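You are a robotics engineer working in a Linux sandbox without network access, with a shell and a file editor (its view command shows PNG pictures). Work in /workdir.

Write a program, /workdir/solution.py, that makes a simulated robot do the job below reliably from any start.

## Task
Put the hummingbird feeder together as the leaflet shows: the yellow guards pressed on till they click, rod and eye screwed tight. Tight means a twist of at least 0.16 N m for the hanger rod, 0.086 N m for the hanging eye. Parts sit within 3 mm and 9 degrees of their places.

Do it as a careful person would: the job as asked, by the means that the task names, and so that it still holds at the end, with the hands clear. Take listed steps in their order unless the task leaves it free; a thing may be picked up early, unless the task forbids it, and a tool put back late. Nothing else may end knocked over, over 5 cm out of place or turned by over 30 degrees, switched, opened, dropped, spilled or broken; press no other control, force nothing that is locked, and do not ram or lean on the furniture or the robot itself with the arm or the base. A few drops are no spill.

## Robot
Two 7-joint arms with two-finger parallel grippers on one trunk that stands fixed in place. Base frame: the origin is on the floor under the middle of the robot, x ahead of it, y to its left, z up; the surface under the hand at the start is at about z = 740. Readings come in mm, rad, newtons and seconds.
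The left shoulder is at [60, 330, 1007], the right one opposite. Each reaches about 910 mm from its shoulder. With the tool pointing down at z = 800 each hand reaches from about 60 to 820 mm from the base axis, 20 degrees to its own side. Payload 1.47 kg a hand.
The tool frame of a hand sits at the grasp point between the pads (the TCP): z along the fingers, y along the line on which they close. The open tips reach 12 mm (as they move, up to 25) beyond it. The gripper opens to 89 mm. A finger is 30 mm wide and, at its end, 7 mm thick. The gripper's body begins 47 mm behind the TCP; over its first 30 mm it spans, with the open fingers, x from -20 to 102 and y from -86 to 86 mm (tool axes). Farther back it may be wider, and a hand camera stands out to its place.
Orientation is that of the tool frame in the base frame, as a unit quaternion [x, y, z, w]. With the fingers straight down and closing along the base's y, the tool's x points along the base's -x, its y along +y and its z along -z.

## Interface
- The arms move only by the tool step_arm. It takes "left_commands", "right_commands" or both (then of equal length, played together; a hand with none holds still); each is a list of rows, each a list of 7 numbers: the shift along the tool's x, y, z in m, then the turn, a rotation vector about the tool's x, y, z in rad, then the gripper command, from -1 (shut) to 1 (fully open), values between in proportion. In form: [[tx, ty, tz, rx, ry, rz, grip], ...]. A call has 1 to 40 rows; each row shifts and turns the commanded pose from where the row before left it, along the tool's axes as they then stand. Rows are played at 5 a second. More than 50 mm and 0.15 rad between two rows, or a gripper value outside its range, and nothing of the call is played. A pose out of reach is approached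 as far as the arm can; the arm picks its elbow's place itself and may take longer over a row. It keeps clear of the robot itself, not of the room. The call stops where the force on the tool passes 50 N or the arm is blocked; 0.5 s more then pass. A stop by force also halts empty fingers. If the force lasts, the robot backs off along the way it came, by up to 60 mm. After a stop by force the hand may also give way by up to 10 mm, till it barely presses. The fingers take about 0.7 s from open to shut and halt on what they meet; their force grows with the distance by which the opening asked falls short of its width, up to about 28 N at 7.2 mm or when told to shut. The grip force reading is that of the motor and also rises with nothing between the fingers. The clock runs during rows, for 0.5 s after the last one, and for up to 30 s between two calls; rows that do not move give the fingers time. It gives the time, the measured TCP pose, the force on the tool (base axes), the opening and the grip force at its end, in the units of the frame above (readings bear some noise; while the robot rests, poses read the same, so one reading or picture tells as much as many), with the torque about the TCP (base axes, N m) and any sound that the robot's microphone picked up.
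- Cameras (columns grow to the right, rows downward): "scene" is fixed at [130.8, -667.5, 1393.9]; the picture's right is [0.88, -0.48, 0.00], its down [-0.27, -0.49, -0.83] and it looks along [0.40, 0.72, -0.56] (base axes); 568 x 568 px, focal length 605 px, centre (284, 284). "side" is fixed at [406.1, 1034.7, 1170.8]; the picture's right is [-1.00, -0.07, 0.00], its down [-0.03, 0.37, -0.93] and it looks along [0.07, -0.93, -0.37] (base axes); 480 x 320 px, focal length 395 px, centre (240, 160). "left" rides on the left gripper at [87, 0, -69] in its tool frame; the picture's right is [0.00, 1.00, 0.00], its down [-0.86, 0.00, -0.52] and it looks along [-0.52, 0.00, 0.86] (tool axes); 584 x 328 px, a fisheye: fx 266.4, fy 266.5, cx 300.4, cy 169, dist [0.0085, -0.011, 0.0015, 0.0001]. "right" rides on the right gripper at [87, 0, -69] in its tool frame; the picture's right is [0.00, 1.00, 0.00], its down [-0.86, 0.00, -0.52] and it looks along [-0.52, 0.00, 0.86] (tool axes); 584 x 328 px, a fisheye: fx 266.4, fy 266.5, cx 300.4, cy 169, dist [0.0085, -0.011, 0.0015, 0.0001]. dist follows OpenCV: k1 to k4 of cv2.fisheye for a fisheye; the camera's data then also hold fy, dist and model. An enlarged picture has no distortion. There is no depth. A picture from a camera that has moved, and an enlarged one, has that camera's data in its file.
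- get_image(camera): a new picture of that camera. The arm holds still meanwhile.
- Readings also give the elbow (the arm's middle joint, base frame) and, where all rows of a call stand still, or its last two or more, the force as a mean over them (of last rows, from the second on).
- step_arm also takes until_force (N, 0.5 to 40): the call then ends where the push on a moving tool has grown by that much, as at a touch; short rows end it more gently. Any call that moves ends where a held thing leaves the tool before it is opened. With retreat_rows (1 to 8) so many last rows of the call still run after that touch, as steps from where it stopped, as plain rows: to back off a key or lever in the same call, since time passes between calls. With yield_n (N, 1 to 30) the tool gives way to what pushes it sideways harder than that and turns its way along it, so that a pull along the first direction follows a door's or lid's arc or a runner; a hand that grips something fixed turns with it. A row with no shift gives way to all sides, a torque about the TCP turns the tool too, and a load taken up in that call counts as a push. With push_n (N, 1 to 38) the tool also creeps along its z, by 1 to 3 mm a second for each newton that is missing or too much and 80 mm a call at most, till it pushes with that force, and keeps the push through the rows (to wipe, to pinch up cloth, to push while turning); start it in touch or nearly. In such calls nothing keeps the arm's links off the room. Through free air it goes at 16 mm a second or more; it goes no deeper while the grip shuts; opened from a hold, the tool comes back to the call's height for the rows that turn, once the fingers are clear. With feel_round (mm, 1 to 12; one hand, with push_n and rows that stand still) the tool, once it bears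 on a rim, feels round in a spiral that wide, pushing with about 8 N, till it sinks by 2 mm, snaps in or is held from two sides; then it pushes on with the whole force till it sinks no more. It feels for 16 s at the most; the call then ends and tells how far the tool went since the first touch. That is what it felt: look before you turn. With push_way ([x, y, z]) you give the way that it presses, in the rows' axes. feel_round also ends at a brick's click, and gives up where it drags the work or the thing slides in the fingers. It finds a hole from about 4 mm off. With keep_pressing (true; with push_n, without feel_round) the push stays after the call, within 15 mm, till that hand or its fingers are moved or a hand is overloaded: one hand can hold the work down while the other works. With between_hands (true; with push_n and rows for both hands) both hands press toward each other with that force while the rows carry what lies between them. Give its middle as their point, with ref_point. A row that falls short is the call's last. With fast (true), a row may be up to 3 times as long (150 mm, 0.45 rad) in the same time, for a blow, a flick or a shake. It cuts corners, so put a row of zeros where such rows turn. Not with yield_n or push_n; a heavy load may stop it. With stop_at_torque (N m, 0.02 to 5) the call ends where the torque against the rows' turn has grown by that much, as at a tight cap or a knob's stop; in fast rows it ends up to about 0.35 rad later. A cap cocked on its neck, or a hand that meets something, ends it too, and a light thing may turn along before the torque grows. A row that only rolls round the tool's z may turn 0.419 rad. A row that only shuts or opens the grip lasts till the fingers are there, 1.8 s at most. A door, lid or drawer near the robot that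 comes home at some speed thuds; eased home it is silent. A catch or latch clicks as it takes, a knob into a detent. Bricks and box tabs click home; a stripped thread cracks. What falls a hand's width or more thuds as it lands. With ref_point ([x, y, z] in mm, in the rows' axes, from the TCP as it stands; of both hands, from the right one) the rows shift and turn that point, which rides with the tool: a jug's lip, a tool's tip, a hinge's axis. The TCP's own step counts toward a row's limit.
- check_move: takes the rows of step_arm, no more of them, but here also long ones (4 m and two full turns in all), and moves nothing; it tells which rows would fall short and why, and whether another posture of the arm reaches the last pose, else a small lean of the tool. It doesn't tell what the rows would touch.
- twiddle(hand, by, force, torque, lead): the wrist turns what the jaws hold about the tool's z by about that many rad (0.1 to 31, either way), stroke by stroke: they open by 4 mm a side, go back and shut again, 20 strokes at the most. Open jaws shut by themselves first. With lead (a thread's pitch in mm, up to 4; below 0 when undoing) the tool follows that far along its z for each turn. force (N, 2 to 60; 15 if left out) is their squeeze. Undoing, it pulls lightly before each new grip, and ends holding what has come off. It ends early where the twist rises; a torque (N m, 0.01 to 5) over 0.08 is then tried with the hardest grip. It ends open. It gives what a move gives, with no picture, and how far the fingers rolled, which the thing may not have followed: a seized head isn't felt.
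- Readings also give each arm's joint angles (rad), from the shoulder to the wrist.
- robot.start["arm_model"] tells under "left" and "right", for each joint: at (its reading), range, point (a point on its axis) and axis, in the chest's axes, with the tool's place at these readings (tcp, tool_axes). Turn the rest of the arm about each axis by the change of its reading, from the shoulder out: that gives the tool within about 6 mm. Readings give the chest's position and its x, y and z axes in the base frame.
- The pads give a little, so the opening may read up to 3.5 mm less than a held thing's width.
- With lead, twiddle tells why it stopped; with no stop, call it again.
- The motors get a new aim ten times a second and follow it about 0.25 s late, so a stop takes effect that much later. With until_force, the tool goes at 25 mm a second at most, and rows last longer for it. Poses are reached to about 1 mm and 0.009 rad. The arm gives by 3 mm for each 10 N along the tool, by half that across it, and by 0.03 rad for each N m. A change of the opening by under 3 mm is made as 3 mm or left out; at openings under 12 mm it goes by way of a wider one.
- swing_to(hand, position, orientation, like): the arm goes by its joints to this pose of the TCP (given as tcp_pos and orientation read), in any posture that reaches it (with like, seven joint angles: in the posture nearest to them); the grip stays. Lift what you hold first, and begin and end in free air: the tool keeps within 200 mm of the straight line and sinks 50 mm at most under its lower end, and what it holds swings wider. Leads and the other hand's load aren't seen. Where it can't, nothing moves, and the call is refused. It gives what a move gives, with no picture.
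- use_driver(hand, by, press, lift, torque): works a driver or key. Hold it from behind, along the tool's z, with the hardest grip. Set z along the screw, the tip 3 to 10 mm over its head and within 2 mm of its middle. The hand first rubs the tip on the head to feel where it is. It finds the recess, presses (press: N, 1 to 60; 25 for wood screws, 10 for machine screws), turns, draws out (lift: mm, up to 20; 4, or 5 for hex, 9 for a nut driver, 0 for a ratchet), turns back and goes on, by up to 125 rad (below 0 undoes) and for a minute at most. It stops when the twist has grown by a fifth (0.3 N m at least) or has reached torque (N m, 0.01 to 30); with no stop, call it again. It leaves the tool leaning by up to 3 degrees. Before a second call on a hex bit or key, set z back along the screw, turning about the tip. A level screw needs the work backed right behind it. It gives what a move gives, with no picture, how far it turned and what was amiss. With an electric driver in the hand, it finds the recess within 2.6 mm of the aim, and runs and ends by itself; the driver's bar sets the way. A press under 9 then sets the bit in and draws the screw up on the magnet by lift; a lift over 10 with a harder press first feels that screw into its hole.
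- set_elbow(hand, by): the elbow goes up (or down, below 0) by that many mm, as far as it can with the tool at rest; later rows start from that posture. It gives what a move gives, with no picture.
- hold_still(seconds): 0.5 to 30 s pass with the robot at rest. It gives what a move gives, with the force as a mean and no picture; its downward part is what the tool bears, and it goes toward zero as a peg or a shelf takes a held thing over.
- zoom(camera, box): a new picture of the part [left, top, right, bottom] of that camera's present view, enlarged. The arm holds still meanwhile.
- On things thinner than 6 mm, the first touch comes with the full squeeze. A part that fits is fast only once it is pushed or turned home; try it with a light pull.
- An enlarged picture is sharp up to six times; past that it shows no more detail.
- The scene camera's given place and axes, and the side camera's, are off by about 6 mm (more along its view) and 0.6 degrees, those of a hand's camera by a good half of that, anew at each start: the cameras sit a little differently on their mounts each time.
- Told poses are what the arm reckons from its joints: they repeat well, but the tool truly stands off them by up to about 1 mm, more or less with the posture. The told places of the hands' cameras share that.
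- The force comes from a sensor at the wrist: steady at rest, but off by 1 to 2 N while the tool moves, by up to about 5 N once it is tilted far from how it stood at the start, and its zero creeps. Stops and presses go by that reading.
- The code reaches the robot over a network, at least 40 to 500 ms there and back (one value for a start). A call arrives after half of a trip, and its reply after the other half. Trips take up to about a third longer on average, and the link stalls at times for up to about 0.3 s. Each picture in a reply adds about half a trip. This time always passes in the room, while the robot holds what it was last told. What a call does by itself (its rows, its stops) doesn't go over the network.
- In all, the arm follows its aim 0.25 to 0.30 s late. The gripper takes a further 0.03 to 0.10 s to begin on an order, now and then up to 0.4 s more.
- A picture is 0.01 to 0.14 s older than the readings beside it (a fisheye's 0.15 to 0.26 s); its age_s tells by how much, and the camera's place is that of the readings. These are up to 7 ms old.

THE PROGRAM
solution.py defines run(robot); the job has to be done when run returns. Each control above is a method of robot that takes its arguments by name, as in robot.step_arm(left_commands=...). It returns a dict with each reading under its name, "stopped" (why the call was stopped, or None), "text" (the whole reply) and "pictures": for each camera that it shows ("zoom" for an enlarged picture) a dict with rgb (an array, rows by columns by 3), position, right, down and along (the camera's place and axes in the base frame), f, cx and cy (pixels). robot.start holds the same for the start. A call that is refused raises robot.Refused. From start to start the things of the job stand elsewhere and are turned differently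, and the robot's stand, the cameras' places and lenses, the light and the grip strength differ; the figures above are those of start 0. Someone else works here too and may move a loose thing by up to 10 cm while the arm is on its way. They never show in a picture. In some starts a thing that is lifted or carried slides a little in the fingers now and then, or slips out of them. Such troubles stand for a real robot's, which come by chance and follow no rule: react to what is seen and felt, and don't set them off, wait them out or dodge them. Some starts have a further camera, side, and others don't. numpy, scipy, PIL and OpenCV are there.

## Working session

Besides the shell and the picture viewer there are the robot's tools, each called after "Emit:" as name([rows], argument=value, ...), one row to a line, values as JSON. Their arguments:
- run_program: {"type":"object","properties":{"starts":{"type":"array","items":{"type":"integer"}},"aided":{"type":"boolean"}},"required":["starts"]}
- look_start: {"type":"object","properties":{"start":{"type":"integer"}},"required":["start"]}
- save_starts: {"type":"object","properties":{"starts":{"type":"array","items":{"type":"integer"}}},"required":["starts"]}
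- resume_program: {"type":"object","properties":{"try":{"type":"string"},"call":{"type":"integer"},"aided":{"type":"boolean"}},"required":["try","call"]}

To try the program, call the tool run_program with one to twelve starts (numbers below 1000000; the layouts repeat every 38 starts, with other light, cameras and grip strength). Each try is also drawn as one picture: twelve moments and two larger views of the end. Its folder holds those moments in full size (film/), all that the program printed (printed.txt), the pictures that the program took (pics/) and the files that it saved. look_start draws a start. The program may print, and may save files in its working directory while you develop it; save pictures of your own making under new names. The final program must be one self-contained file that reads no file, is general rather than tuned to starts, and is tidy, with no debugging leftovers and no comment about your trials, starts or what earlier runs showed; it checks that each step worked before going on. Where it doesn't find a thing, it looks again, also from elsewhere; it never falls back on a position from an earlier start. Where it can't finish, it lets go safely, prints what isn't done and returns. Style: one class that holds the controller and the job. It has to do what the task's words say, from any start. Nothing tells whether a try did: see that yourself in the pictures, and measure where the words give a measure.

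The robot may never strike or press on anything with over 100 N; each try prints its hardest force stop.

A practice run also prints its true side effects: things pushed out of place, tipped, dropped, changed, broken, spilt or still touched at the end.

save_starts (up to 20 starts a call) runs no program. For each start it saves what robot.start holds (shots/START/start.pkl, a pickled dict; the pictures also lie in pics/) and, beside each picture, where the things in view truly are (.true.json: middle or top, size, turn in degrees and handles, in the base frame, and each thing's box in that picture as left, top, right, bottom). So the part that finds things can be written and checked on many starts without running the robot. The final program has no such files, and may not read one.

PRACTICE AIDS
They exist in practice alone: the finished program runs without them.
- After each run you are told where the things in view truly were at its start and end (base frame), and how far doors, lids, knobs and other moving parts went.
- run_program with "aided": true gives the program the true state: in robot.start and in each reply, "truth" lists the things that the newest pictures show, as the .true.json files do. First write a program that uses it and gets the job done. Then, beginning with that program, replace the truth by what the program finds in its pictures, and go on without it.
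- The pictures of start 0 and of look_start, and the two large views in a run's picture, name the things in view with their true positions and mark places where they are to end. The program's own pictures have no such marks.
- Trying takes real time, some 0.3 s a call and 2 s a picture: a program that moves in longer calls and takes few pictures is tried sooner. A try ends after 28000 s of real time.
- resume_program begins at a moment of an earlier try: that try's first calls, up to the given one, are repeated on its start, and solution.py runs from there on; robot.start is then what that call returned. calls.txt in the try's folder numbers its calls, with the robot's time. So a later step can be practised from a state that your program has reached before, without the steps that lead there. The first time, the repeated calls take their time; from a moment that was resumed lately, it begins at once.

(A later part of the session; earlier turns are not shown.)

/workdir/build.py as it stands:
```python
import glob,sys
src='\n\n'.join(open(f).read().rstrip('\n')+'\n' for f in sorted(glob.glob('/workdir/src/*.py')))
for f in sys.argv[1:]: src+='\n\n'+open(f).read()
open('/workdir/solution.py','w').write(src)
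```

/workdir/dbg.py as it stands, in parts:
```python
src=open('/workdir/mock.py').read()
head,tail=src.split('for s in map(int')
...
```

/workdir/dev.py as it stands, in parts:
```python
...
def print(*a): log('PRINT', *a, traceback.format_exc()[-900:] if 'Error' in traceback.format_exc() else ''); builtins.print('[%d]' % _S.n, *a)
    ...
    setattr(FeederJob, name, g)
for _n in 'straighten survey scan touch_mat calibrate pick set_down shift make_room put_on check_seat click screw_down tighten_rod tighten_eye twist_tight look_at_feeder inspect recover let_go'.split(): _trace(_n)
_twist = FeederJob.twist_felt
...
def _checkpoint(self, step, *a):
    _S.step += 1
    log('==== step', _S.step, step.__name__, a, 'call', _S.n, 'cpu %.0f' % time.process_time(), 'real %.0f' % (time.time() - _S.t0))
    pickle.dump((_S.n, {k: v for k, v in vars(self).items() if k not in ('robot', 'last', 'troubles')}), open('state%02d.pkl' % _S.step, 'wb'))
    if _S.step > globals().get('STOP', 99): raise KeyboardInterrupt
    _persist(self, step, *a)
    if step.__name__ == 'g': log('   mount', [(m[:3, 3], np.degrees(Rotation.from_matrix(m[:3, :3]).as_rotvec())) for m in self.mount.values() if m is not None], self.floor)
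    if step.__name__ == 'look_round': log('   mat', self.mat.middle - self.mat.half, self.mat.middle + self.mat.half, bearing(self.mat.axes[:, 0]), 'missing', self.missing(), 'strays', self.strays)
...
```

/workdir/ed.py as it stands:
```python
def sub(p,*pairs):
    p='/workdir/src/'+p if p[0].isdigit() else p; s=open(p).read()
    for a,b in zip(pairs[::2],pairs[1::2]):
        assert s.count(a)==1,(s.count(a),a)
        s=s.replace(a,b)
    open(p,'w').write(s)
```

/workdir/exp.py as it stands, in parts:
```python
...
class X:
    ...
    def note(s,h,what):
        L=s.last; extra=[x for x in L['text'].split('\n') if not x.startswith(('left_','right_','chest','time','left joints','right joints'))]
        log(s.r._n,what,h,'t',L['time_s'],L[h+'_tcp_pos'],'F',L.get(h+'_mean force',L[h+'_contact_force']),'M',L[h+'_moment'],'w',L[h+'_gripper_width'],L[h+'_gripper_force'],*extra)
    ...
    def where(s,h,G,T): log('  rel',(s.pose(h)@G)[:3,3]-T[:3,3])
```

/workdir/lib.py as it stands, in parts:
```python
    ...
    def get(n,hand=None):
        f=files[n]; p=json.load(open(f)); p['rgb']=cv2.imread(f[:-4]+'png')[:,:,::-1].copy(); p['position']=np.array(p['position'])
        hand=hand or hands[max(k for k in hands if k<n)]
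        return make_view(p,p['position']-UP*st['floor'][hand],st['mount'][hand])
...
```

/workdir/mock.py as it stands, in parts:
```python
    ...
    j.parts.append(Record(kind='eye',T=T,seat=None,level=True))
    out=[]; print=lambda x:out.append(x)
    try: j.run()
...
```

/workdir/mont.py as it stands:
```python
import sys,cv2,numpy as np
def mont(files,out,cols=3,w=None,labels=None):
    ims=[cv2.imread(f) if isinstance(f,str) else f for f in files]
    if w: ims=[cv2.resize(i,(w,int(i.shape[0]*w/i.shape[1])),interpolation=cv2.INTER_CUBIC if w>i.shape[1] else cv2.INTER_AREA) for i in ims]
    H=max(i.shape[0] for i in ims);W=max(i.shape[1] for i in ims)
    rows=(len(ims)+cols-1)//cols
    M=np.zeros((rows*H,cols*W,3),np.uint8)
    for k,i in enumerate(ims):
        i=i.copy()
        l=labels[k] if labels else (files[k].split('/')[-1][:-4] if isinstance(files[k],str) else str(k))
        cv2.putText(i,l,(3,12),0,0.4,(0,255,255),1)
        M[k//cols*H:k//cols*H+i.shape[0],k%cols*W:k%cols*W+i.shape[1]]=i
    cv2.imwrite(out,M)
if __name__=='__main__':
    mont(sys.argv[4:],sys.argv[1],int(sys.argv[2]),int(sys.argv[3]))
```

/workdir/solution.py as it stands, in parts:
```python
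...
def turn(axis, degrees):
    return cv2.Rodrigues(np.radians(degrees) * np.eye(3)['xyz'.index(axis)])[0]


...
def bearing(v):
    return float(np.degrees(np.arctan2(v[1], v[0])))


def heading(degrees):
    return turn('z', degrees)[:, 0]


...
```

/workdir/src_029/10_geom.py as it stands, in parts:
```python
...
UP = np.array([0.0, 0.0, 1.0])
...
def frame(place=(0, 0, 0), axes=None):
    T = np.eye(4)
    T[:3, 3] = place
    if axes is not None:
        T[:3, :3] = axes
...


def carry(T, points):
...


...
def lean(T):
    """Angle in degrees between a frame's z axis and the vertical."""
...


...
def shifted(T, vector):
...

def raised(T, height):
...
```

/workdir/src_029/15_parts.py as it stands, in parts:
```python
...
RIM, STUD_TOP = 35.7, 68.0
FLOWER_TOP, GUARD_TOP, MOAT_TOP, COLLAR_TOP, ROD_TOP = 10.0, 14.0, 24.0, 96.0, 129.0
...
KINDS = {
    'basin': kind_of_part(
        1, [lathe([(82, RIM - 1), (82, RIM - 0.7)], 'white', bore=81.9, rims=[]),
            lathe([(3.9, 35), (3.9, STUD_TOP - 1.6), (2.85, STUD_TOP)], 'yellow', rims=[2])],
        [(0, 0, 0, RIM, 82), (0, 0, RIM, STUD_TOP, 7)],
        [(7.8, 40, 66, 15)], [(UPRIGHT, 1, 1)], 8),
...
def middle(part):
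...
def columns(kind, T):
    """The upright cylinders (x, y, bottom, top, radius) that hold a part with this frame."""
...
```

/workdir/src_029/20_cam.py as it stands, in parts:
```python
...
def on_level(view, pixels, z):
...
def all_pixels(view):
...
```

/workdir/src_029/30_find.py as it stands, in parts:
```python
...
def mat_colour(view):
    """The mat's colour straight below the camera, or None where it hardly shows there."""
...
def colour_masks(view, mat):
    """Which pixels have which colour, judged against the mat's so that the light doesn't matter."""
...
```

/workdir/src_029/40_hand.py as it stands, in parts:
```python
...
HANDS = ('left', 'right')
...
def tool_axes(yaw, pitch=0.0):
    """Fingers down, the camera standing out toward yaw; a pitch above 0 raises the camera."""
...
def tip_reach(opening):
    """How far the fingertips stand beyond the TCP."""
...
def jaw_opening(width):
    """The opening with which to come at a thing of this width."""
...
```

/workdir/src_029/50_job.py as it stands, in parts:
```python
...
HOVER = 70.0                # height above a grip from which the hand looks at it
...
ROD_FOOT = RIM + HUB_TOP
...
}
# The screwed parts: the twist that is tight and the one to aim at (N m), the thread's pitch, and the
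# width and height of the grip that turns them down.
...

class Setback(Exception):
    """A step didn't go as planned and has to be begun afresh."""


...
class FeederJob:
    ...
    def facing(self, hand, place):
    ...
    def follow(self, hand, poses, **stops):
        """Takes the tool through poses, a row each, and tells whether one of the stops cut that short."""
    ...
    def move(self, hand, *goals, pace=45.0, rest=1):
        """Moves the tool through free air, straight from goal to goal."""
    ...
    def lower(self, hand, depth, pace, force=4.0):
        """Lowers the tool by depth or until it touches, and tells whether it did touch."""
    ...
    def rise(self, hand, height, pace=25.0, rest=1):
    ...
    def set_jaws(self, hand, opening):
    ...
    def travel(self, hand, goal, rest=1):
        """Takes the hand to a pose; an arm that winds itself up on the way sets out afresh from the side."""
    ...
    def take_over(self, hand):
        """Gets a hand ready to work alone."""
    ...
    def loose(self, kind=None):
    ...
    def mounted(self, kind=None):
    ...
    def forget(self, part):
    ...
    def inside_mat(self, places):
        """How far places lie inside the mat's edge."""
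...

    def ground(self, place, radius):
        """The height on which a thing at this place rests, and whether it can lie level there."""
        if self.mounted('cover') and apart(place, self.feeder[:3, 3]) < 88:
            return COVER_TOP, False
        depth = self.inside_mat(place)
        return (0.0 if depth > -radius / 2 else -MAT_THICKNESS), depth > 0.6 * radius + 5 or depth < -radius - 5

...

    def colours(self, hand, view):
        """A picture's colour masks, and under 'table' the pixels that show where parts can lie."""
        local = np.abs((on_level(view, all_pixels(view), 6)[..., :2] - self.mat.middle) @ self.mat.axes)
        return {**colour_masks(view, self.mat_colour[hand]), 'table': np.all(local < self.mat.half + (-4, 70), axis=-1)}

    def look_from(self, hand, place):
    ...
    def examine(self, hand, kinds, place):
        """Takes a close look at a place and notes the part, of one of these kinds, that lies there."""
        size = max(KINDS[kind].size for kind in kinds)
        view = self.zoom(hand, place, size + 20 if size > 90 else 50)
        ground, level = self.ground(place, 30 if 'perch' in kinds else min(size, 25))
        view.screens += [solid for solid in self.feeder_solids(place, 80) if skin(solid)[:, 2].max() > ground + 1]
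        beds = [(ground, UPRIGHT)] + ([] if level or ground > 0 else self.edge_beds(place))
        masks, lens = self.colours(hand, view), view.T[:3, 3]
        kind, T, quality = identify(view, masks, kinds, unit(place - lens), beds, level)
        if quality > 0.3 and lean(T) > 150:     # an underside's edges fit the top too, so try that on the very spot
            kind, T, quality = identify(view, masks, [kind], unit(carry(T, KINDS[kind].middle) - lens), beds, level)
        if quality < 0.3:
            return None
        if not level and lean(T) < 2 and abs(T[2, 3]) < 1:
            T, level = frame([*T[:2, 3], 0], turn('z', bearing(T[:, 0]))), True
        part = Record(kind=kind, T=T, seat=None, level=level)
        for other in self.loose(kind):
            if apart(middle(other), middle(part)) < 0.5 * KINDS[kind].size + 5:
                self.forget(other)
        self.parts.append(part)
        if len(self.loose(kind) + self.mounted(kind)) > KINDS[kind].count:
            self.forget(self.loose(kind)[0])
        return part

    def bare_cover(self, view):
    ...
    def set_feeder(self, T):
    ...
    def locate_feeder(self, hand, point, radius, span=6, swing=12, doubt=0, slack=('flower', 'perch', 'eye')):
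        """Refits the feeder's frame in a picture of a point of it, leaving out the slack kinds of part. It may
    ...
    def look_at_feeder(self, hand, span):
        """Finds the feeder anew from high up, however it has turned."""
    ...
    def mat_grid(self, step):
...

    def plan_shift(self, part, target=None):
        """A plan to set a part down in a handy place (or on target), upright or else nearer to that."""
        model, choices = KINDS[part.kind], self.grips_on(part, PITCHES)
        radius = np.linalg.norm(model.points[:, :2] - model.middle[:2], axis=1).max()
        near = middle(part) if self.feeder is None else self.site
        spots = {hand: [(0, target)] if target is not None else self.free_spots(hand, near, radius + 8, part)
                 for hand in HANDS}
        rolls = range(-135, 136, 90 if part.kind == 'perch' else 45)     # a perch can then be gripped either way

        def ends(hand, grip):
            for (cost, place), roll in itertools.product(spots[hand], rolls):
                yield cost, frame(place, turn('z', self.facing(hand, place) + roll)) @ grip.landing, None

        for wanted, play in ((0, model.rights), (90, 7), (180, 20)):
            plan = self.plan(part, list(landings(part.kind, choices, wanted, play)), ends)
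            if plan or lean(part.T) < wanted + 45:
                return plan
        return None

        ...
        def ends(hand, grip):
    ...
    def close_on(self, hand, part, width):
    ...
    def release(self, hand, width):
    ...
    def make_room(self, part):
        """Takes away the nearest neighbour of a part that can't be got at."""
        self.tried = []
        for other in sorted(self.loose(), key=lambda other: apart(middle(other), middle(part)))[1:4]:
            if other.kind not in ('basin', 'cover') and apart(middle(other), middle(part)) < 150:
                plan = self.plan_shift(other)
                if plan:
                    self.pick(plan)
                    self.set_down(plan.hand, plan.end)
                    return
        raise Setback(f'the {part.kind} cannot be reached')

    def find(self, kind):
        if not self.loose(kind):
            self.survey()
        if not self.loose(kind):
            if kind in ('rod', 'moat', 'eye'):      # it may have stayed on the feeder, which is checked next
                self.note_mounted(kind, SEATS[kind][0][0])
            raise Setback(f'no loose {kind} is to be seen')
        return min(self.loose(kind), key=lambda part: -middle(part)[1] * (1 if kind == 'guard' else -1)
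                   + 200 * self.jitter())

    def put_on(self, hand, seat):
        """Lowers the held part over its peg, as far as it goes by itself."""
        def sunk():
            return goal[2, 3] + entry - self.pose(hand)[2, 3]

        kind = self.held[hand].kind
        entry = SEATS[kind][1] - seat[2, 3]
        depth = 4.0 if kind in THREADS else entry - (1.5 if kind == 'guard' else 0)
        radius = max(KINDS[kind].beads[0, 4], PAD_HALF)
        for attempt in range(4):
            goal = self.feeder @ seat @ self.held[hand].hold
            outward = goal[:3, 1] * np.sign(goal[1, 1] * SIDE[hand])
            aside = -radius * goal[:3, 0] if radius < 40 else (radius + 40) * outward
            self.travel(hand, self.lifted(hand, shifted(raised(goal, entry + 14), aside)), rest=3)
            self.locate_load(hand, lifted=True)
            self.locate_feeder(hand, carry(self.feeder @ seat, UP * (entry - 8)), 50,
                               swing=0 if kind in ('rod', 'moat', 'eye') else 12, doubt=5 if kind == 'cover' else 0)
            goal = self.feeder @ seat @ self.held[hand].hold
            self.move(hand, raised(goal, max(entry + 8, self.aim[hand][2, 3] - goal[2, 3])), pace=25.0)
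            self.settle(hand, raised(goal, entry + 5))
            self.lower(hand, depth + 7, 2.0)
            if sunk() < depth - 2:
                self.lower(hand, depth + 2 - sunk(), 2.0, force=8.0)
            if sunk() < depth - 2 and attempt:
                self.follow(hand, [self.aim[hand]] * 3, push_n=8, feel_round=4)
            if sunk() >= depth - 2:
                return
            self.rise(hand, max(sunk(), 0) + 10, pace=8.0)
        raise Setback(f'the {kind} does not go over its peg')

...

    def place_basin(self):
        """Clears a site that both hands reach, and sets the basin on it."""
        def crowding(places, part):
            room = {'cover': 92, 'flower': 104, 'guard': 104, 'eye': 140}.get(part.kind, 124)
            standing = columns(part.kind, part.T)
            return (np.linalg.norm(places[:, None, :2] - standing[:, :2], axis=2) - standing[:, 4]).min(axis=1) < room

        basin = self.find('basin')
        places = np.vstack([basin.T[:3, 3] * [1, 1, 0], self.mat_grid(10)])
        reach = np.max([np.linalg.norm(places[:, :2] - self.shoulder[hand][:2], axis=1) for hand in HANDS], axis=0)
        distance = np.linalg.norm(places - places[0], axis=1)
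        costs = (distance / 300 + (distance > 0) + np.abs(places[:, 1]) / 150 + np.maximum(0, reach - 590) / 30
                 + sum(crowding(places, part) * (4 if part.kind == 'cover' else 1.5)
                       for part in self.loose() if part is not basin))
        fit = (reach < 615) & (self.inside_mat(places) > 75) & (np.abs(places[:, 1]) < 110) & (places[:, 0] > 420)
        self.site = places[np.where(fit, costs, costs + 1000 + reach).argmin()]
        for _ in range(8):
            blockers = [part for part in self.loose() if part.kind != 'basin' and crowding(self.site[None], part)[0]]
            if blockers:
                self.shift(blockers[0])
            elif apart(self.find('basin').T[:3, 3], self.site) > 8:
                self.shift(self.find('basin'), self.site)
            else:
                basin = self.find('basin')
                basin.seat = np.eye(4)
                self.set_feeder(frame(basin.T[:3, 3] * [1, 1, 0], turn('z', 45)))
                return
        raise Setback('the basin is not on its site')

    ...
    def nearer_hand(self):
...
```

```bash
cd /workdir; cat > /tmp/e30.py <<'EOF'
from ed import sub
sub('50_job.py',
# false finds beside the table; no eviction
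"""        if quality < 0.3:
            return None
        if not level and lean(T) < 2""",
"""        if quality < 0.3 or not self.on_table(carry(T, KINDS[kind].middle), 8):
            return None
        if not level and lean(T) < 2""",
"""        self.parts.append(part)
        if len(self.loose(kind) + self.mounted(kind)) > KINDS[kind].count:
            self.forget(self.loose(kind)[0])
        return part
""",
"""        self.parts.append(part)
        return part
""",
"""    def colours(self, hand, view):
        \"\"\"A picture's colour masks, and under 'table' the pixels that show where parts can lie.\"\"\"
        local = np.abs((on_level(view, all_pixels(view), 6)[..., :2] - self.mat.middle) @ self.mat.axes)
        return {**colour_masks(view, self.mat_colour[hand]), 'table': np.all(local < self.mat.half + (-4, 70), axis=-1)}
""",
"""    def colours(self, hand, view):
        \"\"\"A picture's colour masks, and under 'table' the pixels that show where parts can lie.\"\"\"
        table = self.on_table(on_level(view, all_pixels(view), 6), -4)
        return {**colour_masks(view, self.mat_colour[hand]), 'table': table}
""",
"""    def ground(self, place, radius):
""",
"""    def on_table(self, places, overhang):
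        \"\"\"Whether places lie on the mat, up to overhang beyond its long edges, or on the table at its ends.\"\"\"
        local = np.abs((places[..., :2] - self.mat.middle) @ self.mat.axes)
        return np.all(local < self.mat.half + (overhang, overhang + 74), axis=-1)

    def ground(self, place, radius):
""",
# put_on
"""                self.follow(hand, [self.aim[hand]] * 3, push_n=8, feel_round=4)
""",
"""                self.follow(hand, [self.aim[hand]] * 3, push_n=8, feel_round=4)
                if 2 < sunk() < depth - 2:
                    self.lower(hand, depth + 2 - sunk(), 2.0, force=8.0)
""",
# site choice and moving the feeder
"""    def place_basin(self):
        \"\"\"Clears a site that both hands reach, and sets the basin on it.\"\"\"
        def crowding(places, part):
            room = {'cover': 92, 'flower': 104, 'guard': 104, 'eye': 140}.get(part.kind, 124)
            standing = columns(part.kind, part.T)
            return (np.linalg.norm(places[:, None, :2] - standing[:, :2], axis=2) - standing[:, 4]).min(axis=1) < room

        basin = self.find('basin')
        places = np.vstack([basin.T[:3, 3] * [1, 1, 0], self.mat_grid(10)])
        reach = np.max([np.linalg.norm(places[:, :2] - self.shoulder[hand][:2], axis=1) for hand in HANDS], axis=0)
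        distance = np.linalg.norm(places - places[0], axis=1)
        costs = (distance / 300 + (distance > 0) + np.abs(places[:, 1]) / 150 + np.maximum(0, reach - 590) / 30
                 + sum(crowding(places, part) * (4 if part.kind == 'cover' else 1.5)
                       for part in self.loose() if part is not basin))
        fit = (reach < 615) & (self.inside_mat(places) > 75) & (np.abs(places[:, 1]) < 110) & (places[:, 0] > 420)
        self.site = places[np.where(fit, costs, costs + 1000 + reach).argmin()]
        for _ in range(8):
            blockers = [part for part in self.loose() if part.kind != 'basin' and crowding(self.site[None], part)[0]]
""",
"""    def place_basin(self):
        \"\"\"Clears a site that both hands reach, and sets the basin on it.\"\"\"
        self.choose_site(self.find('basin').T[:3, 3])
        for _ in range(8):
            blockers = [part for part in self.loose() if part.kind != 'basin' and crowds(part, self.site)]
""",
"""    def plan_shift(self, part, target=None):
""",
"""    def choose_site(self, start, allowed=lambda places: True):
        \"\"\"Chooses where the feeder is to stand: near start, in reach of both hands, and little crowded.\"\"\"
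        places = np.vstack([start * [1, 1, 0], self.mat_grid(10)])
        reach = np.max([np.linalg.norm(places[:, :2] - self.shoulder[hand][:2], axis=1) for hand in HANDS], axis=0)
        distance = np.linalg.norm(places - places[0], axis=1)
        costs = (distance / 300 + (distance > 0) + np.abs(places[:, 1]) / 150 + np.maximum(0, reach - 590) / 30
                 + sum(crowds(part, places) * (4 if part.kind == 'cover' else 1.5)
                       for part in self.loose() if part.kind != 'basin'))
        fit = (reach < 615) & (np.abs(places[:, 1]) < 110) & (places[:, 0] > 420)
        costs = np.where(fit, costs, costs + 1000 + reach)
        costs[~((self.inside_mat(places) > 75) & allowed(places))] = np.inf
        if costs.min() == np.inf:
            raise Setback('there is no site for the feeder')
        self.site = places[costs.argmin()]

    def plan_shift(self, part, target=None):
""",
"""        \"\"\"Takes away the nearest neighbour of a part that can't be got at.\"\"\"
        self.tried = []
""",
"""        \"\"\"Takes away the feeder, or else the nearest neighbour, from a part that can't be got at.\"\"\"
        self.tried = []
        if self.mounted('cover') and crowds(part, self.feeder[:3, 3]) and middle(part)[2] < RIM:
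            self.move_feeder(part)
            return
""",
"""    def find(self, kind):
""",
"""    def move_feeder(self, part):
        \"\"\"Carries the feeder, by the top of its stud or rod, away from a part that lies too close to it.\"\"\"
        def allowed(places):
            return ~crowds(part, places, ROOM[part.kind] + 15) & ~np.any(
                [crowds(other, places, 90 if middle(other)[2] < RIM / 2 else 120) for other in self.loose()], axis=0)

        self.choose_site(self.feeder[:3, 3], allowed)
        top, width = (ROD_FOOT + ROD_TOP, 6.0) if self.mounted('rod') else (STUD_TOP, 7.8)
        hand = self.nearer_hand()
        grip = frame(UP * (top - 7 + tip_reach(width)), tool_axes(self.facing(hand, self.site)))
        self.take_over(hand)
        self.set_jaws(hand, jaw_opening(width))
        self.travel(hand, raised(shifted(grip, self.feeder[:3, 3]), HOVER), rest=3)
        self.locate_feeder(hand, carry(self.feeder, UP * (top - 20)), 60, swing=0)
        self.move(hand, shifted(grip, self.feeder[:3, 3]), pace=15.0, rest=2)
        self.close_on(hand, self.mounted()[0], width)
        self.move(hand, raised(self.aim[hand], 10), raised(shifted(grip, self.site), 10), pace=8.0)
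        self.lower(hand, 14, 2.0)
        self.release(hand, width)
        self.set_feeder(frame(self.site, self.feeder[:3, :3]))
        self.rise(hand, HOVER)
        self.look_at_feeder(hand, 20)

    def find(self, kind):
""",
"""# The screwed parts:""",
"""# How far from the feeder's axis a loose part has to lie for a hand to get at it.
ROOM = {'cover': 92, 'flower': 104, 'guard': 104, 'perch': 124, 'rod': 124, 'moat': 124, 'eye': 140}
# The screwed parts:""",
"""class Setback(Exception):
""",
"""def crowds(part, sites, room=None):
    \"\"\"Whether a loose part is within room, or the room that it needs, of a feeder on each of these sites.\"\"\"
    standing = columns(part.kind, part.T)
    distances = np.linalg.norm(sites[..., None, :2] - standing[:, :2], axis=-1) - standing[:, 4]
    return distances.min(axis=-1) < (room or ROOM[part.kind])


class Setback(Exception):
""",
)
EOF
PYTHONPATH=$PYTHONPATH:/workdir python3 /tmp/e30.py; awk 'length>120' src/*.py; python3 build.py; time python3 mock.py 0 5 10 20 36 2>&1 | cut -c1-260
```

```text
The feeder is put together.
0 mat [ 402. -371.] [828. 512.] site [552.  -1.] t891 n456 p132 cpu17 reach633 leaf9 flower(0>0 c5) basin(0>0 c2) flower(15>15 c10) guard(15>15 c8) guard(15>15 c8) tight16 eye(-15>57 c20) 
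The feeder is put together.
5 mat [ 404. -557.] [828. 310.] site [504.  53.] t886 n443 p128 cpu14 reach626 leaf9 basin(15>15 c5) guard(54>-15 c15) tight17 moat(15>15 c8) eye(54>-18 c16) 
The feeder is put together.
10 mat [ 350. -456.] [775. 412.] site [540.   4.] t886 n453 p130 cpu12 reach632 leaf11 perch(0>0 c5) basin(0>0 c2) flower(-15>-15 c10) tight16 eye(-0>0 c5) eye(-30>42 c17) 
The feeder is put together.
20 mat [ 347. -513.] [781. 368.] site [550. -11.] t821 n419 p124 cpu7 reach628 leaf20 flower(0>-12 c8) tight16 eye(-30>42 c16) 
The feeder is put together.
36 mat [ 389. -424.] [822. 459.] site [529.   6.] t921 n470 p134 cpu21 reach604 leaf4 perch(0>0 c5) moat(0>0 c6) basin(0>0 c2) flower(30>30 c13) guard(-15>-15 c9) perch(0>0 c6) tight16 eye(54>-18 c16) 
real	1m12.264s
user	1m12.352s
sys	0m0.238s
```

```bash
cd /workdir; cat > /tmp/e31.py <<'EOF'
from ed import sub
sub('50_job.py', "and middle(part)[2] < RIM:", "and part.T[2, 3] < RIM:")
EOF
PYTHONPATH=$PYTHONPATH:/workdir python3 /tmp/e31.py
sed -i 's/ shift make_room / shift make_room move_feeder /' dev.py
cat > /tmp/opt4.py <<'EOF'
STOP=23;LIMIT=6000;RESUME=('029_start340',20)
def hook(job):
    f = job.screw_on; done = []
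    def screw_on(kind):
        if kind == 'eye' and not done:
            done.append(1)
            job.move_feeder(Record(kind='eye', T=frame(job.feeder[:3, 3] + [100, 0, 0])))
            raise KeyboardInterrupt
        return f(kind)
    job.screw_on = screw_on
EOF
python3 build.py dev.py /tmp/opt4.py; python3 -m py_compile solution.py; grep "==== step 2[01]" runs/029_start340/log.txt; sed -n 481,485p runs/029_start340/calls.txt | cut -c1-150
```

```text
 ==== step 20 add ('perch', 4) call 483 cpu 82 real 1720
481 790.4 s step_arm
482 790.7 s zoom
483 791.5 s zoom
484 793.2 s step_arm
485 796.6 s step_arm
```

Emit:
resume_program(try="029_start340", call=483, aided=true)

```text
start 340: the program ran to its end; ended at 792 s after 0 calls; force stops 0; side effects: none; picture: runs/030_start340/film.png
truly, at the start (base frame, mm): feeder basin middle [645.0, 27.0, 780.0], turned -90.0 degrees; feeder cover middle [682.0, 322.0, 758.0], turned 71.0 degrees; port flower middle [610.0, -202.0, 751.0], turned 47.0 degrees; feeder perch middle [488.0, 476.0, 752.0], turned 146.0 degrees; port flower middle [799.0, -48.0, 751.0], turned 62.0 degrees; feeder perch middle [411.0, 370.0, 753.0], turned 84.0 degrees; port flower middle [408.0, -160.0, 751.0], turned 50.0 degrees; feeder perch middle [480.0, 384.0, 753.0], turned 86.0 degrees; port flower middle [663.0, -340.0, 751.0], turned 170.0 degrees; feeder perch middle [443.0, 63.0, 753.0], turned 54.0 degrees; ant moat middle [515.0, -22.0, 758.0], turned -135.0 degrees; bee guard middle [488.0, 129.0, 753.0], turned 34.0 degrees; bee guard middle [601.0, -350.0, 753.0], turned 167.0 degrees; bee guard middle [794.0, -337.0, 753.0], turned 31.0 degrees; bee guard middle [571.0, -99.0, 753.0],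 turned -93.0 degrees; hanger rod middle [519.0, -262.0, 810.0], turned 0.0 degrees
truly, at the end (base frame, mm): feeder basin middle [541.0, 11.0, 780.0], turned -94.0 degrees; feeder cover middle [541.0, 12.0, 794.0], turned 45.0 degrees; port flower middle [575.0, -22.0, 791.0], turned 15.0 degrees; feeder perch middle [476.0, -52.0, 794.0], turned -136.0 degrees; port flower middle [509.0, 45.0, 791.0], turned -45.0 degrees; feeder perch middle [607.0, 76.0, 794.0], turned 45.0 degrees; port flower middle [575.0, 45.0, 791.0], turned 75.0 degrees; feeder perch middle [477.0, 77.0, 794.0], turned 134.0 degrees; port flower middle [508.0, -21.0, 791.0], turned -166.0 degrees; feeder perch middle [443.0, 63.0, 753.0], turned 54.0 degrees; ant moat middle [511.0, 251.0, 758.0], turned -130.0 degrees; bee guard middle [508.0, 46.0, 804.0], turned 49.0 degrees; bee guard middle [575.0, 45.0, 804.0], turned -148.0 degrees; bee guard middle [574.0, -21.0, 804.0], turned 156.0 degrees; bee guard middle [508.0, -21.0, 804.0], turned 12.0 degrees; hanger rod middle [519.0, -262.0, 810.0], turned 0.0 degrees
~~~~~~~~^^^^^^^^^^^^^^^^^^^^^^^^^^^^^^^^^^^^^^^^^^^^^^^^^^^^^^^^^^^^^^^^^^^^^^^^^^^^^^^^^^^^^^^^^^^^^^^^^^^^^^^^^^^^^^^^^^^^^^^^^^^^^^^^
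AttributeError: Can't get local object 'run.<locals>.<lambda>'
```

```bash
cd /workdir; sed -i "s/if k not in ('robot', 'last', 'troubles')}/if k not in ('robot', 'last', 'troubles') and not callable(v)}/" dev.py; python3 build.py dev.py /tmp/opt4.py; python3 -m py_compile solution.py; python3 - <<'EOF'
import pickle,sys
sys.path.insert(0,'/workdir')
from lib import *
import __main__
try:
    n,st=pickle.load(open('/workdir/runs/029_start340/state20.pkl','rb')); print(n,[ (p.kind,p.T[:3,3].round()) for p in st['parts'] if p.seat is None], st.keys())
except Exception as e: print('ERR',e)
EOF
```

```text
483 [('rod', array([ 518., -263.,   -0.])), ('eye', array([699., 178.,  11.])), ('moat', array([512., 251.,  -0.]))] dict_keys(['floor', 'mount', 'opening', 'held', 'aim', 'shoulder', 'wide', 'lens', 'mat_colour', 'mat', 'site', 'feeder', 'parts', 'strays', 'tried', 'idle', 'heard', 'setbacks', 'chance'])
```

Emit:
resume_program(try="029_start340", call=483, aided=true)

```text
start 340: the program ran to its end; ended at 1338 s after 269 calls; force stops 0; side effects: none; picture: runs/031_start340/film.png
truly, at the start (base frame, mm): feeder basin middle [645.0, 27.0, 780.0], turned -90.0 degrees; feeder cover middle [682.0, 322.0, 758.0], turned 71.0 degrees; port flower middle [610.0, -202.0, 751.0], turned 47.0 degrees; feeder perch middle [488.0, 476.0, 752.0], turned 146.0 degrees; port flower middle [799.0, -48.0, 751.0], turned 62.0 degrees; feeder perch middle [411.0, 370.0, 753.0], turned 84.0 degrees; port flower middle [408.0, -160.0, 751.0], turned 50.0 degrees; feeder perch middle [480.0, 384.0, 753.0], turned 86.0 degrees; port flower middle [663.0, -340.0, 751.0], turned 170.0 degrees; feeder perch middle [443.0, 63.0, 753.0], turned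 54.0 degrees; ant moat middle [515.0, -22.0, 758.0], turned -135.0 degrees; bee guard middle [488.0, 129.0, 753.0], turned 34.0 degrees; bee guard middle [601.0, -350.0, 753.0], turned 167.0 degrees; bee guard middle [794.0, -337.0, 753.0], turned 31.0 degrees; bee guard middle [571.0, -99.0, 753.0], turned -93.0 degrees; hanger rod middle [519.0, -262.0, 810.0], turned 0.0 degrees
truly, at the end (base frame, mm): feeder basin middle [471.0, 50.0, 780.0], turned -111.0 degrees; feeder cover middle [470.0, 50.0, 794.0], turned 28.0 degrees; port flower middle [492.0, 9.0, 791.0], turned -2.0 degrees; feeder perch middle [390.0, 7.0, 794.0], turned -152.0 degrees; port flower middle [448.0, 91.0, 791.0], turned -64.0 degrees; feeder perch middle [550.0, 93.0, 794.0], turned 28.0 degrees; port flower middle [511.0, 72.0, 791.0], turned 58.0 degrees; feeder perch middle [427.0, 130.0, 794.0], turned 120.0 degrees; port flower middle [429.0, 28.0, 791.0], turned 177.0 degrees; feeder perch middle [513.0, -30.0, 794.0], turned -62.0 degrees; ant moat middle [470.0, 49.0, 909.0], turned -158.0 degrees; bee guard middle [448.0, 91.0, 804.0], turned 33.0 degrees; bee guard middle [512.0, 72.0, 804.0], turned -165.0 degrees; bee guard middle [493.0, 8.0, 804.0], turned 140.0 degrees; bee guard middle [429.0, 28.0, 804.0], turned -5.0 degrees; hanger rod middle [471.0, 50.0, 866.0], turned 128.0 degrees
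```

```bash
cd /workdir; grep -n -A22 "> move_feeder" runs/031_start340/log.txt | sed 's/ q[-0-9/]* r[0-9]*//' | cut -c1-190; grep PRINT runs/031_start340/log.txt
```

```text
19:   > move_feeder perch@[436.  52.   0.]
20-    498 R t817 n9  [ 379.  -439.3  251.7] e [-1.   0.7  1.7] y0 F [-0.1 -0.6  0.4] Mz -0.01 w 0.0 
21-    499 L t819 n1  [380.3 440.2 250.1] e [-0.1  0.4  0.2] y0 F [-0.  -0.6  0.5] Mz 0.0 w 20.2 
22-    500 L t822 n14  [540.3  11.5 154.1] e [-0.9  0.2 -1.8] y-46 F [ 0.2 -0.6  0.6] Mz 0.0 w 19.4 
23-    501 L t824 n3  [540.3  11.5 154.2] e [-0.9  0.2 -1.7] y-46 F [ 0.  -0.2  0.6] Mz 0.0 w 19.4 
24-    502 L t825 n4  [540.7  10.7 156.3] e [-0.5 -0.6  0.4] y-46 F [-0.  -0.3  0.4] Mz 0.0 w 19.4 
25-    503 fit feeder [541.08  11.58   0.  ] d [-0.1   0.31 -0.  ] yaw 44.1 (-0.0) lean 0.0 share 0.86 cover [541.0, 12.0] y45.0 t0 z[36. 60.] | basin [541.0, 11.0] y-94.0 t0 z[ 0. 68.]
26-    504 L t828 n7  [541.1  11.8  86.3] e [0.  0.2 0.4] y-46 F [ 0.  -0.4  0.4] Mz 0.01 w 19.4 
27-    505 L t830 n1  [540.9  11.5  86.5] e [-0.2 -0.1  0.6] y-46 F [ 0.  -0.5  0.4] Mz 0.0 w 7.2 
28-    506 L t835 n21  [468.3 -99.9  95.8] e [-0.7 -0.4 -0.1] y-46 F [ 0.1 -0.3 -2.5] Mz 0.0 w 7.2 
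29-    507 L t837 n7 {'until_force': 4.0} [468.2 -99.4  86.3] e [-0.8  0.1  4.4] y-46 F [ 0.1 -0.2 -2. ] Mz 0.01 w 7.2 stopped in row 7 (left hand): the force on the tool changed by as much 
30-    508 L t838 n1  [468.3 -99.5  86.5] e [-0.7 -0.   0.2] y-46 F [-0.  -0.2 -0. ] Mz 0.01 w 20.2 
31-    509 L t840 n4  [468.  -99.6 156.6] e [-1.  -0.1  0.3] y-46 F [ 0.3 -0.3  0.4] Mz 0.0 w 20.2 
32-    > look_at_feeder left 20
33-     510 L t843 n13  [359.9 -38.9 231.1] e [-0.6 -0.  -0.5] y0 F [ 0.2 -0.4  0.2] Mz 0.04 w 20.2 
34-     511 fit feeder [469.49 -99.31   0.  ] d [0.54 0.15 0.  ] yaw 44.4 (+0.4) lean 0.0 share 0.62 basin [469.0, -99.0] y-94.0 t0 z[ 0. 68.] | cover [469.0, -99.0] y45.0 t0 z[36. 60.]
35- > pick plan(right perch cost 5.4 yaw 54 pitch -0 h0 -> [ 528. -159.   67.] yaw -46 pitch 0)
36-  512 L t854 n12  [380.  439.3 248.9] e [ 0.  -0.7 -1.1] y0 F [-0.1 -0.2  0.5] Mz 0.0 w 20.2 
37-  513 swing left [0.401, -0.585, -0.606, 2.389, -0.335, 1.267, -0.021] None
38-  514 R t857 n1  [ 379.  -439.2  251.7] e [-1.   0.8  1.7] y0 F [-0.1 -0.8  0.3] Mz 0.0 w 25.9 
39-  515 R t861 n15  [439.2  57.3  97.7] e [0.2 0.1 0.1] y54 F [ 0.2 -0.2  0.1] Mz -0.01 w 25.9 
40-  > scan right
41-  517 fit perch [435.39  52.32   0.  ] d [-0.13 -0.01  0.  ] yaw 54.1 (-0.4) lean 0.0 share 0.87 perch [443.0, 63.0] y54.0 t0 z[ 0. 15.]
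--
304: > move_feeder eye@[569. -91.   0.]
305-  739 L t1312 n13  [379.3 439.5 249.7] e [-0.7 -0.5 -0.3] y0 F [ 0.2 -0.6  0.2] Mz 0.0 w 61.6 
306-  740 R t1313 n1  [ 381.3 -440.2  250.3] e [ 1.3 -0.2  0.3] y0 F [ 0.1 -0.7  0.2] Mz 0.01 w 20.2 
307-  741 R t1316 n12  [468.9 -91.1 273.8] e [-0.5  0.   1.3] y43 F [-0.  -0.3  0.2] Mz 0.0 w 20.2 
308-  742 fit feeder [469.52 -90.33   0.  ] d [ 0.09  0.82 -0.  ] yaw 31.7 (-0.0) lean 0.0 share 0.85 basin [470.0, -90.0] y-110.0 t0 z[ 0. 68.] | cover [470.0, -90.0] y29.0 t0 z[36. 60.] | 
309-  743 R t1319 n7  [469.  -89.7 203.7] e [-0.5  0.6  1.2] y43 F [-0.1 -0.4  0.2] Mz 0.01 w 20.2 
310-  744 R t1320 n1  [469.3 -89.9 203.8] e [-0.2  0.4  1.3] y43 F [ 0.2 -0.8  0.4] Mz 0.0 w 5.8 
311-  745 R t1326 n22  [469.1  50.  214.6] e [-0.9 -0.5  2.1] y43 F [-0.1 -0.4 -3.5] Mz 0.0 w 5.8 
312-  746 R t1328 n7 {'until_force': 4.0} [469.4  50.  203.9] e [-0.6 -0.5  5.4] y43 F [ 0.2 -0.5 -1.3] Mz 0.01 w 5.8 stopped in row 7 (right hand): the force on the tool changed by as much 
313-  747 R t1329 n1  [468.1  50.  203.9] e [-1.9 -0.5  0. ] y43 F [ 0.  -0.7 -0.2] Mz 0.02 w 20.2 
314-  748 R t1331 n4  [467.8  49.8 274. ] e [-2.2 -0.7  0.1] y43 F [ 0.1 -0.6  0.4] Mz -0.01 w 20.2 
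315-  > look_at_feeder right 20
316-   749 R t1334 n12  [360.9 -11.1 232.1] e [-0.9 -1.4 -0.2] y0 F [ 0.4 -0.  -0. ] Mz 0.01 w 20.2 
317-   750 R t1336 n3  [360.9 -11.  232.1] e [-0.9 -1.3 -0.2] y0 F [ 0.4 -0.   0. ] Mz 0.0 w 20.2 
318-   751 R t1337 n4  [361.5  -9.4 232.5] e [-0.3  0.3  0.2] y0 F [0.1 0.3 0.2] Mz -0.02 w 20.2 
319-   752 fit feeder [470.01  49.92  -0.  ] d [ 0.05 -0.62 -0.  ] yaw 28.1 (-3.6) lean 0.0 share 0.49 cover [470.0, 50.0] y28.0 t0 z[36. 60.] | moat [470.0, 49.0] y-158.0 t0 z[151. 175.] | 
320- ==== end call 752 cpu 55 real 2701
```

```bash
cd /workdir; cat > /tmp/e32.py <<'EOF'
from ed import sub
sub('50_job.py',
"""            return ~crowds(part, places, ROOM[part.kind] + 15) & ~np.any(
                [crowds(other, places, 90 if middle(other)[2] < RIM / 2 else 120) for other in self.loose()], axis=0)
""",
"""            way = np.linspace(self.feeder[:3, 3], places, 4)[1:]
            met = [crowds(other, way, 90 if middle(other)[2] < RIM / 2 else 120) for other in self.loose()]
            return ~np.any(met, axis=(0, 1)) & ~crowds(part, places, ROOM[part.kind] + 15)
""")
EOF
PYTHONPATH=$PYTHONPATH:/workdir python3 /tmp/e32.py; awk 'length>120' src/*.py; python3 build.py; python3 -m pyflakes solution.py 2>&1 | head; cat src/00_head.py; cat > /tmp/t_mf.py <<'EOF'
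import re
src=open('/workdir/mock.py').read()
src=src.replace("    out=[]; print=lambda","""    _add=j.add
    def add(kind,count,_add=_add,j=j):
        if (kind,count)==('perch',4):
            p=j.loose('perch')[0]; a=rng.uniform(0,360); p.T=frame(j.feeder[:3,3]+100*heading(j.feeder[0,0]*0+bearing(j.feeder[:,0])+90*rng.integers(4)+12),turn('z',a))
            j.note.append('from %s'%j.site[:2].round())
        return _add(kind,count)
    j.add=add
    out=[]; print=lambda""")
exec(src)
EOF
PYTHONPATH=$PYTHONPATH:/workdir python3 /tmp/t_mf.py 1 2 3 7 20 2>&1 | grep -v "^The feeder" | cut -c1-250
```

```text
python3.13: No module named pyflakes
"""Puts the hummingbird feeder together as its leaflet shows."""
import contextlib
import functools
import itertools
from types import SimpleNamespace as Record

import cv2
import numpy as np
from scipy.optimize import least_squares
from scipy.spatial.transform import Rotation
1 mat [ 396. -406.] [833. 467.] site [516.   4.] t943 n477 p136 cpu20 reach603 leaf18 moat(0>0 c6) basin(0>0 c2) flower(30>30 c13) guard(-15>-15 c8) guard(-15>-15 c8) guard(54>-15 c15) from [476. 104.] tight16 eye(42>-30 c16) 
2 mat [ 440. -480.] [880. 390.] site [520. -80.] t919 n467 p134 cpu13 reach615 leaf27 flower(0>0 c7) perch(0>0 c7) basin(15>15 c5) flower(15>15 c10) guard(30>30 c12) from [520.   0.] tight17 eye(54>-18 c23) 
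3 mat [ 392. -528.] [818. 342.] site [522. -38.] t903 n460 p132 cpu11 reach619 leaf25 perch(0>0 c6) perch(0>0 c7) basin(0>0 c2) flower(15>15 c9) from [522.  32.] tight17 eye(54>-18 c16) 
7 mat [ 287. -432.] [711. 441.] site [487. -42.] t842 n424 p124 cpu9 reach569 leaf-0 basin(0>0 c2) from [487. -42.] tight17 eye(54>-18 c16) 
20 mat [ 347. -513.] [781. 368.] site [497.  -3.] t846 n429 p126 cpu7 reach628 leaf20 flower(0>-12 c8) from [550. -11.] tight16 eye(-30>42 c16) 
```

```bash
cd /workdir; cp -r src src_032; python3 build.py; python3 -m py_compile solution.py; wc -l solution.py; grep -n "open(\|pickle\|imwrite\|truth" solution.py
```

```text
1956 solution.py
```

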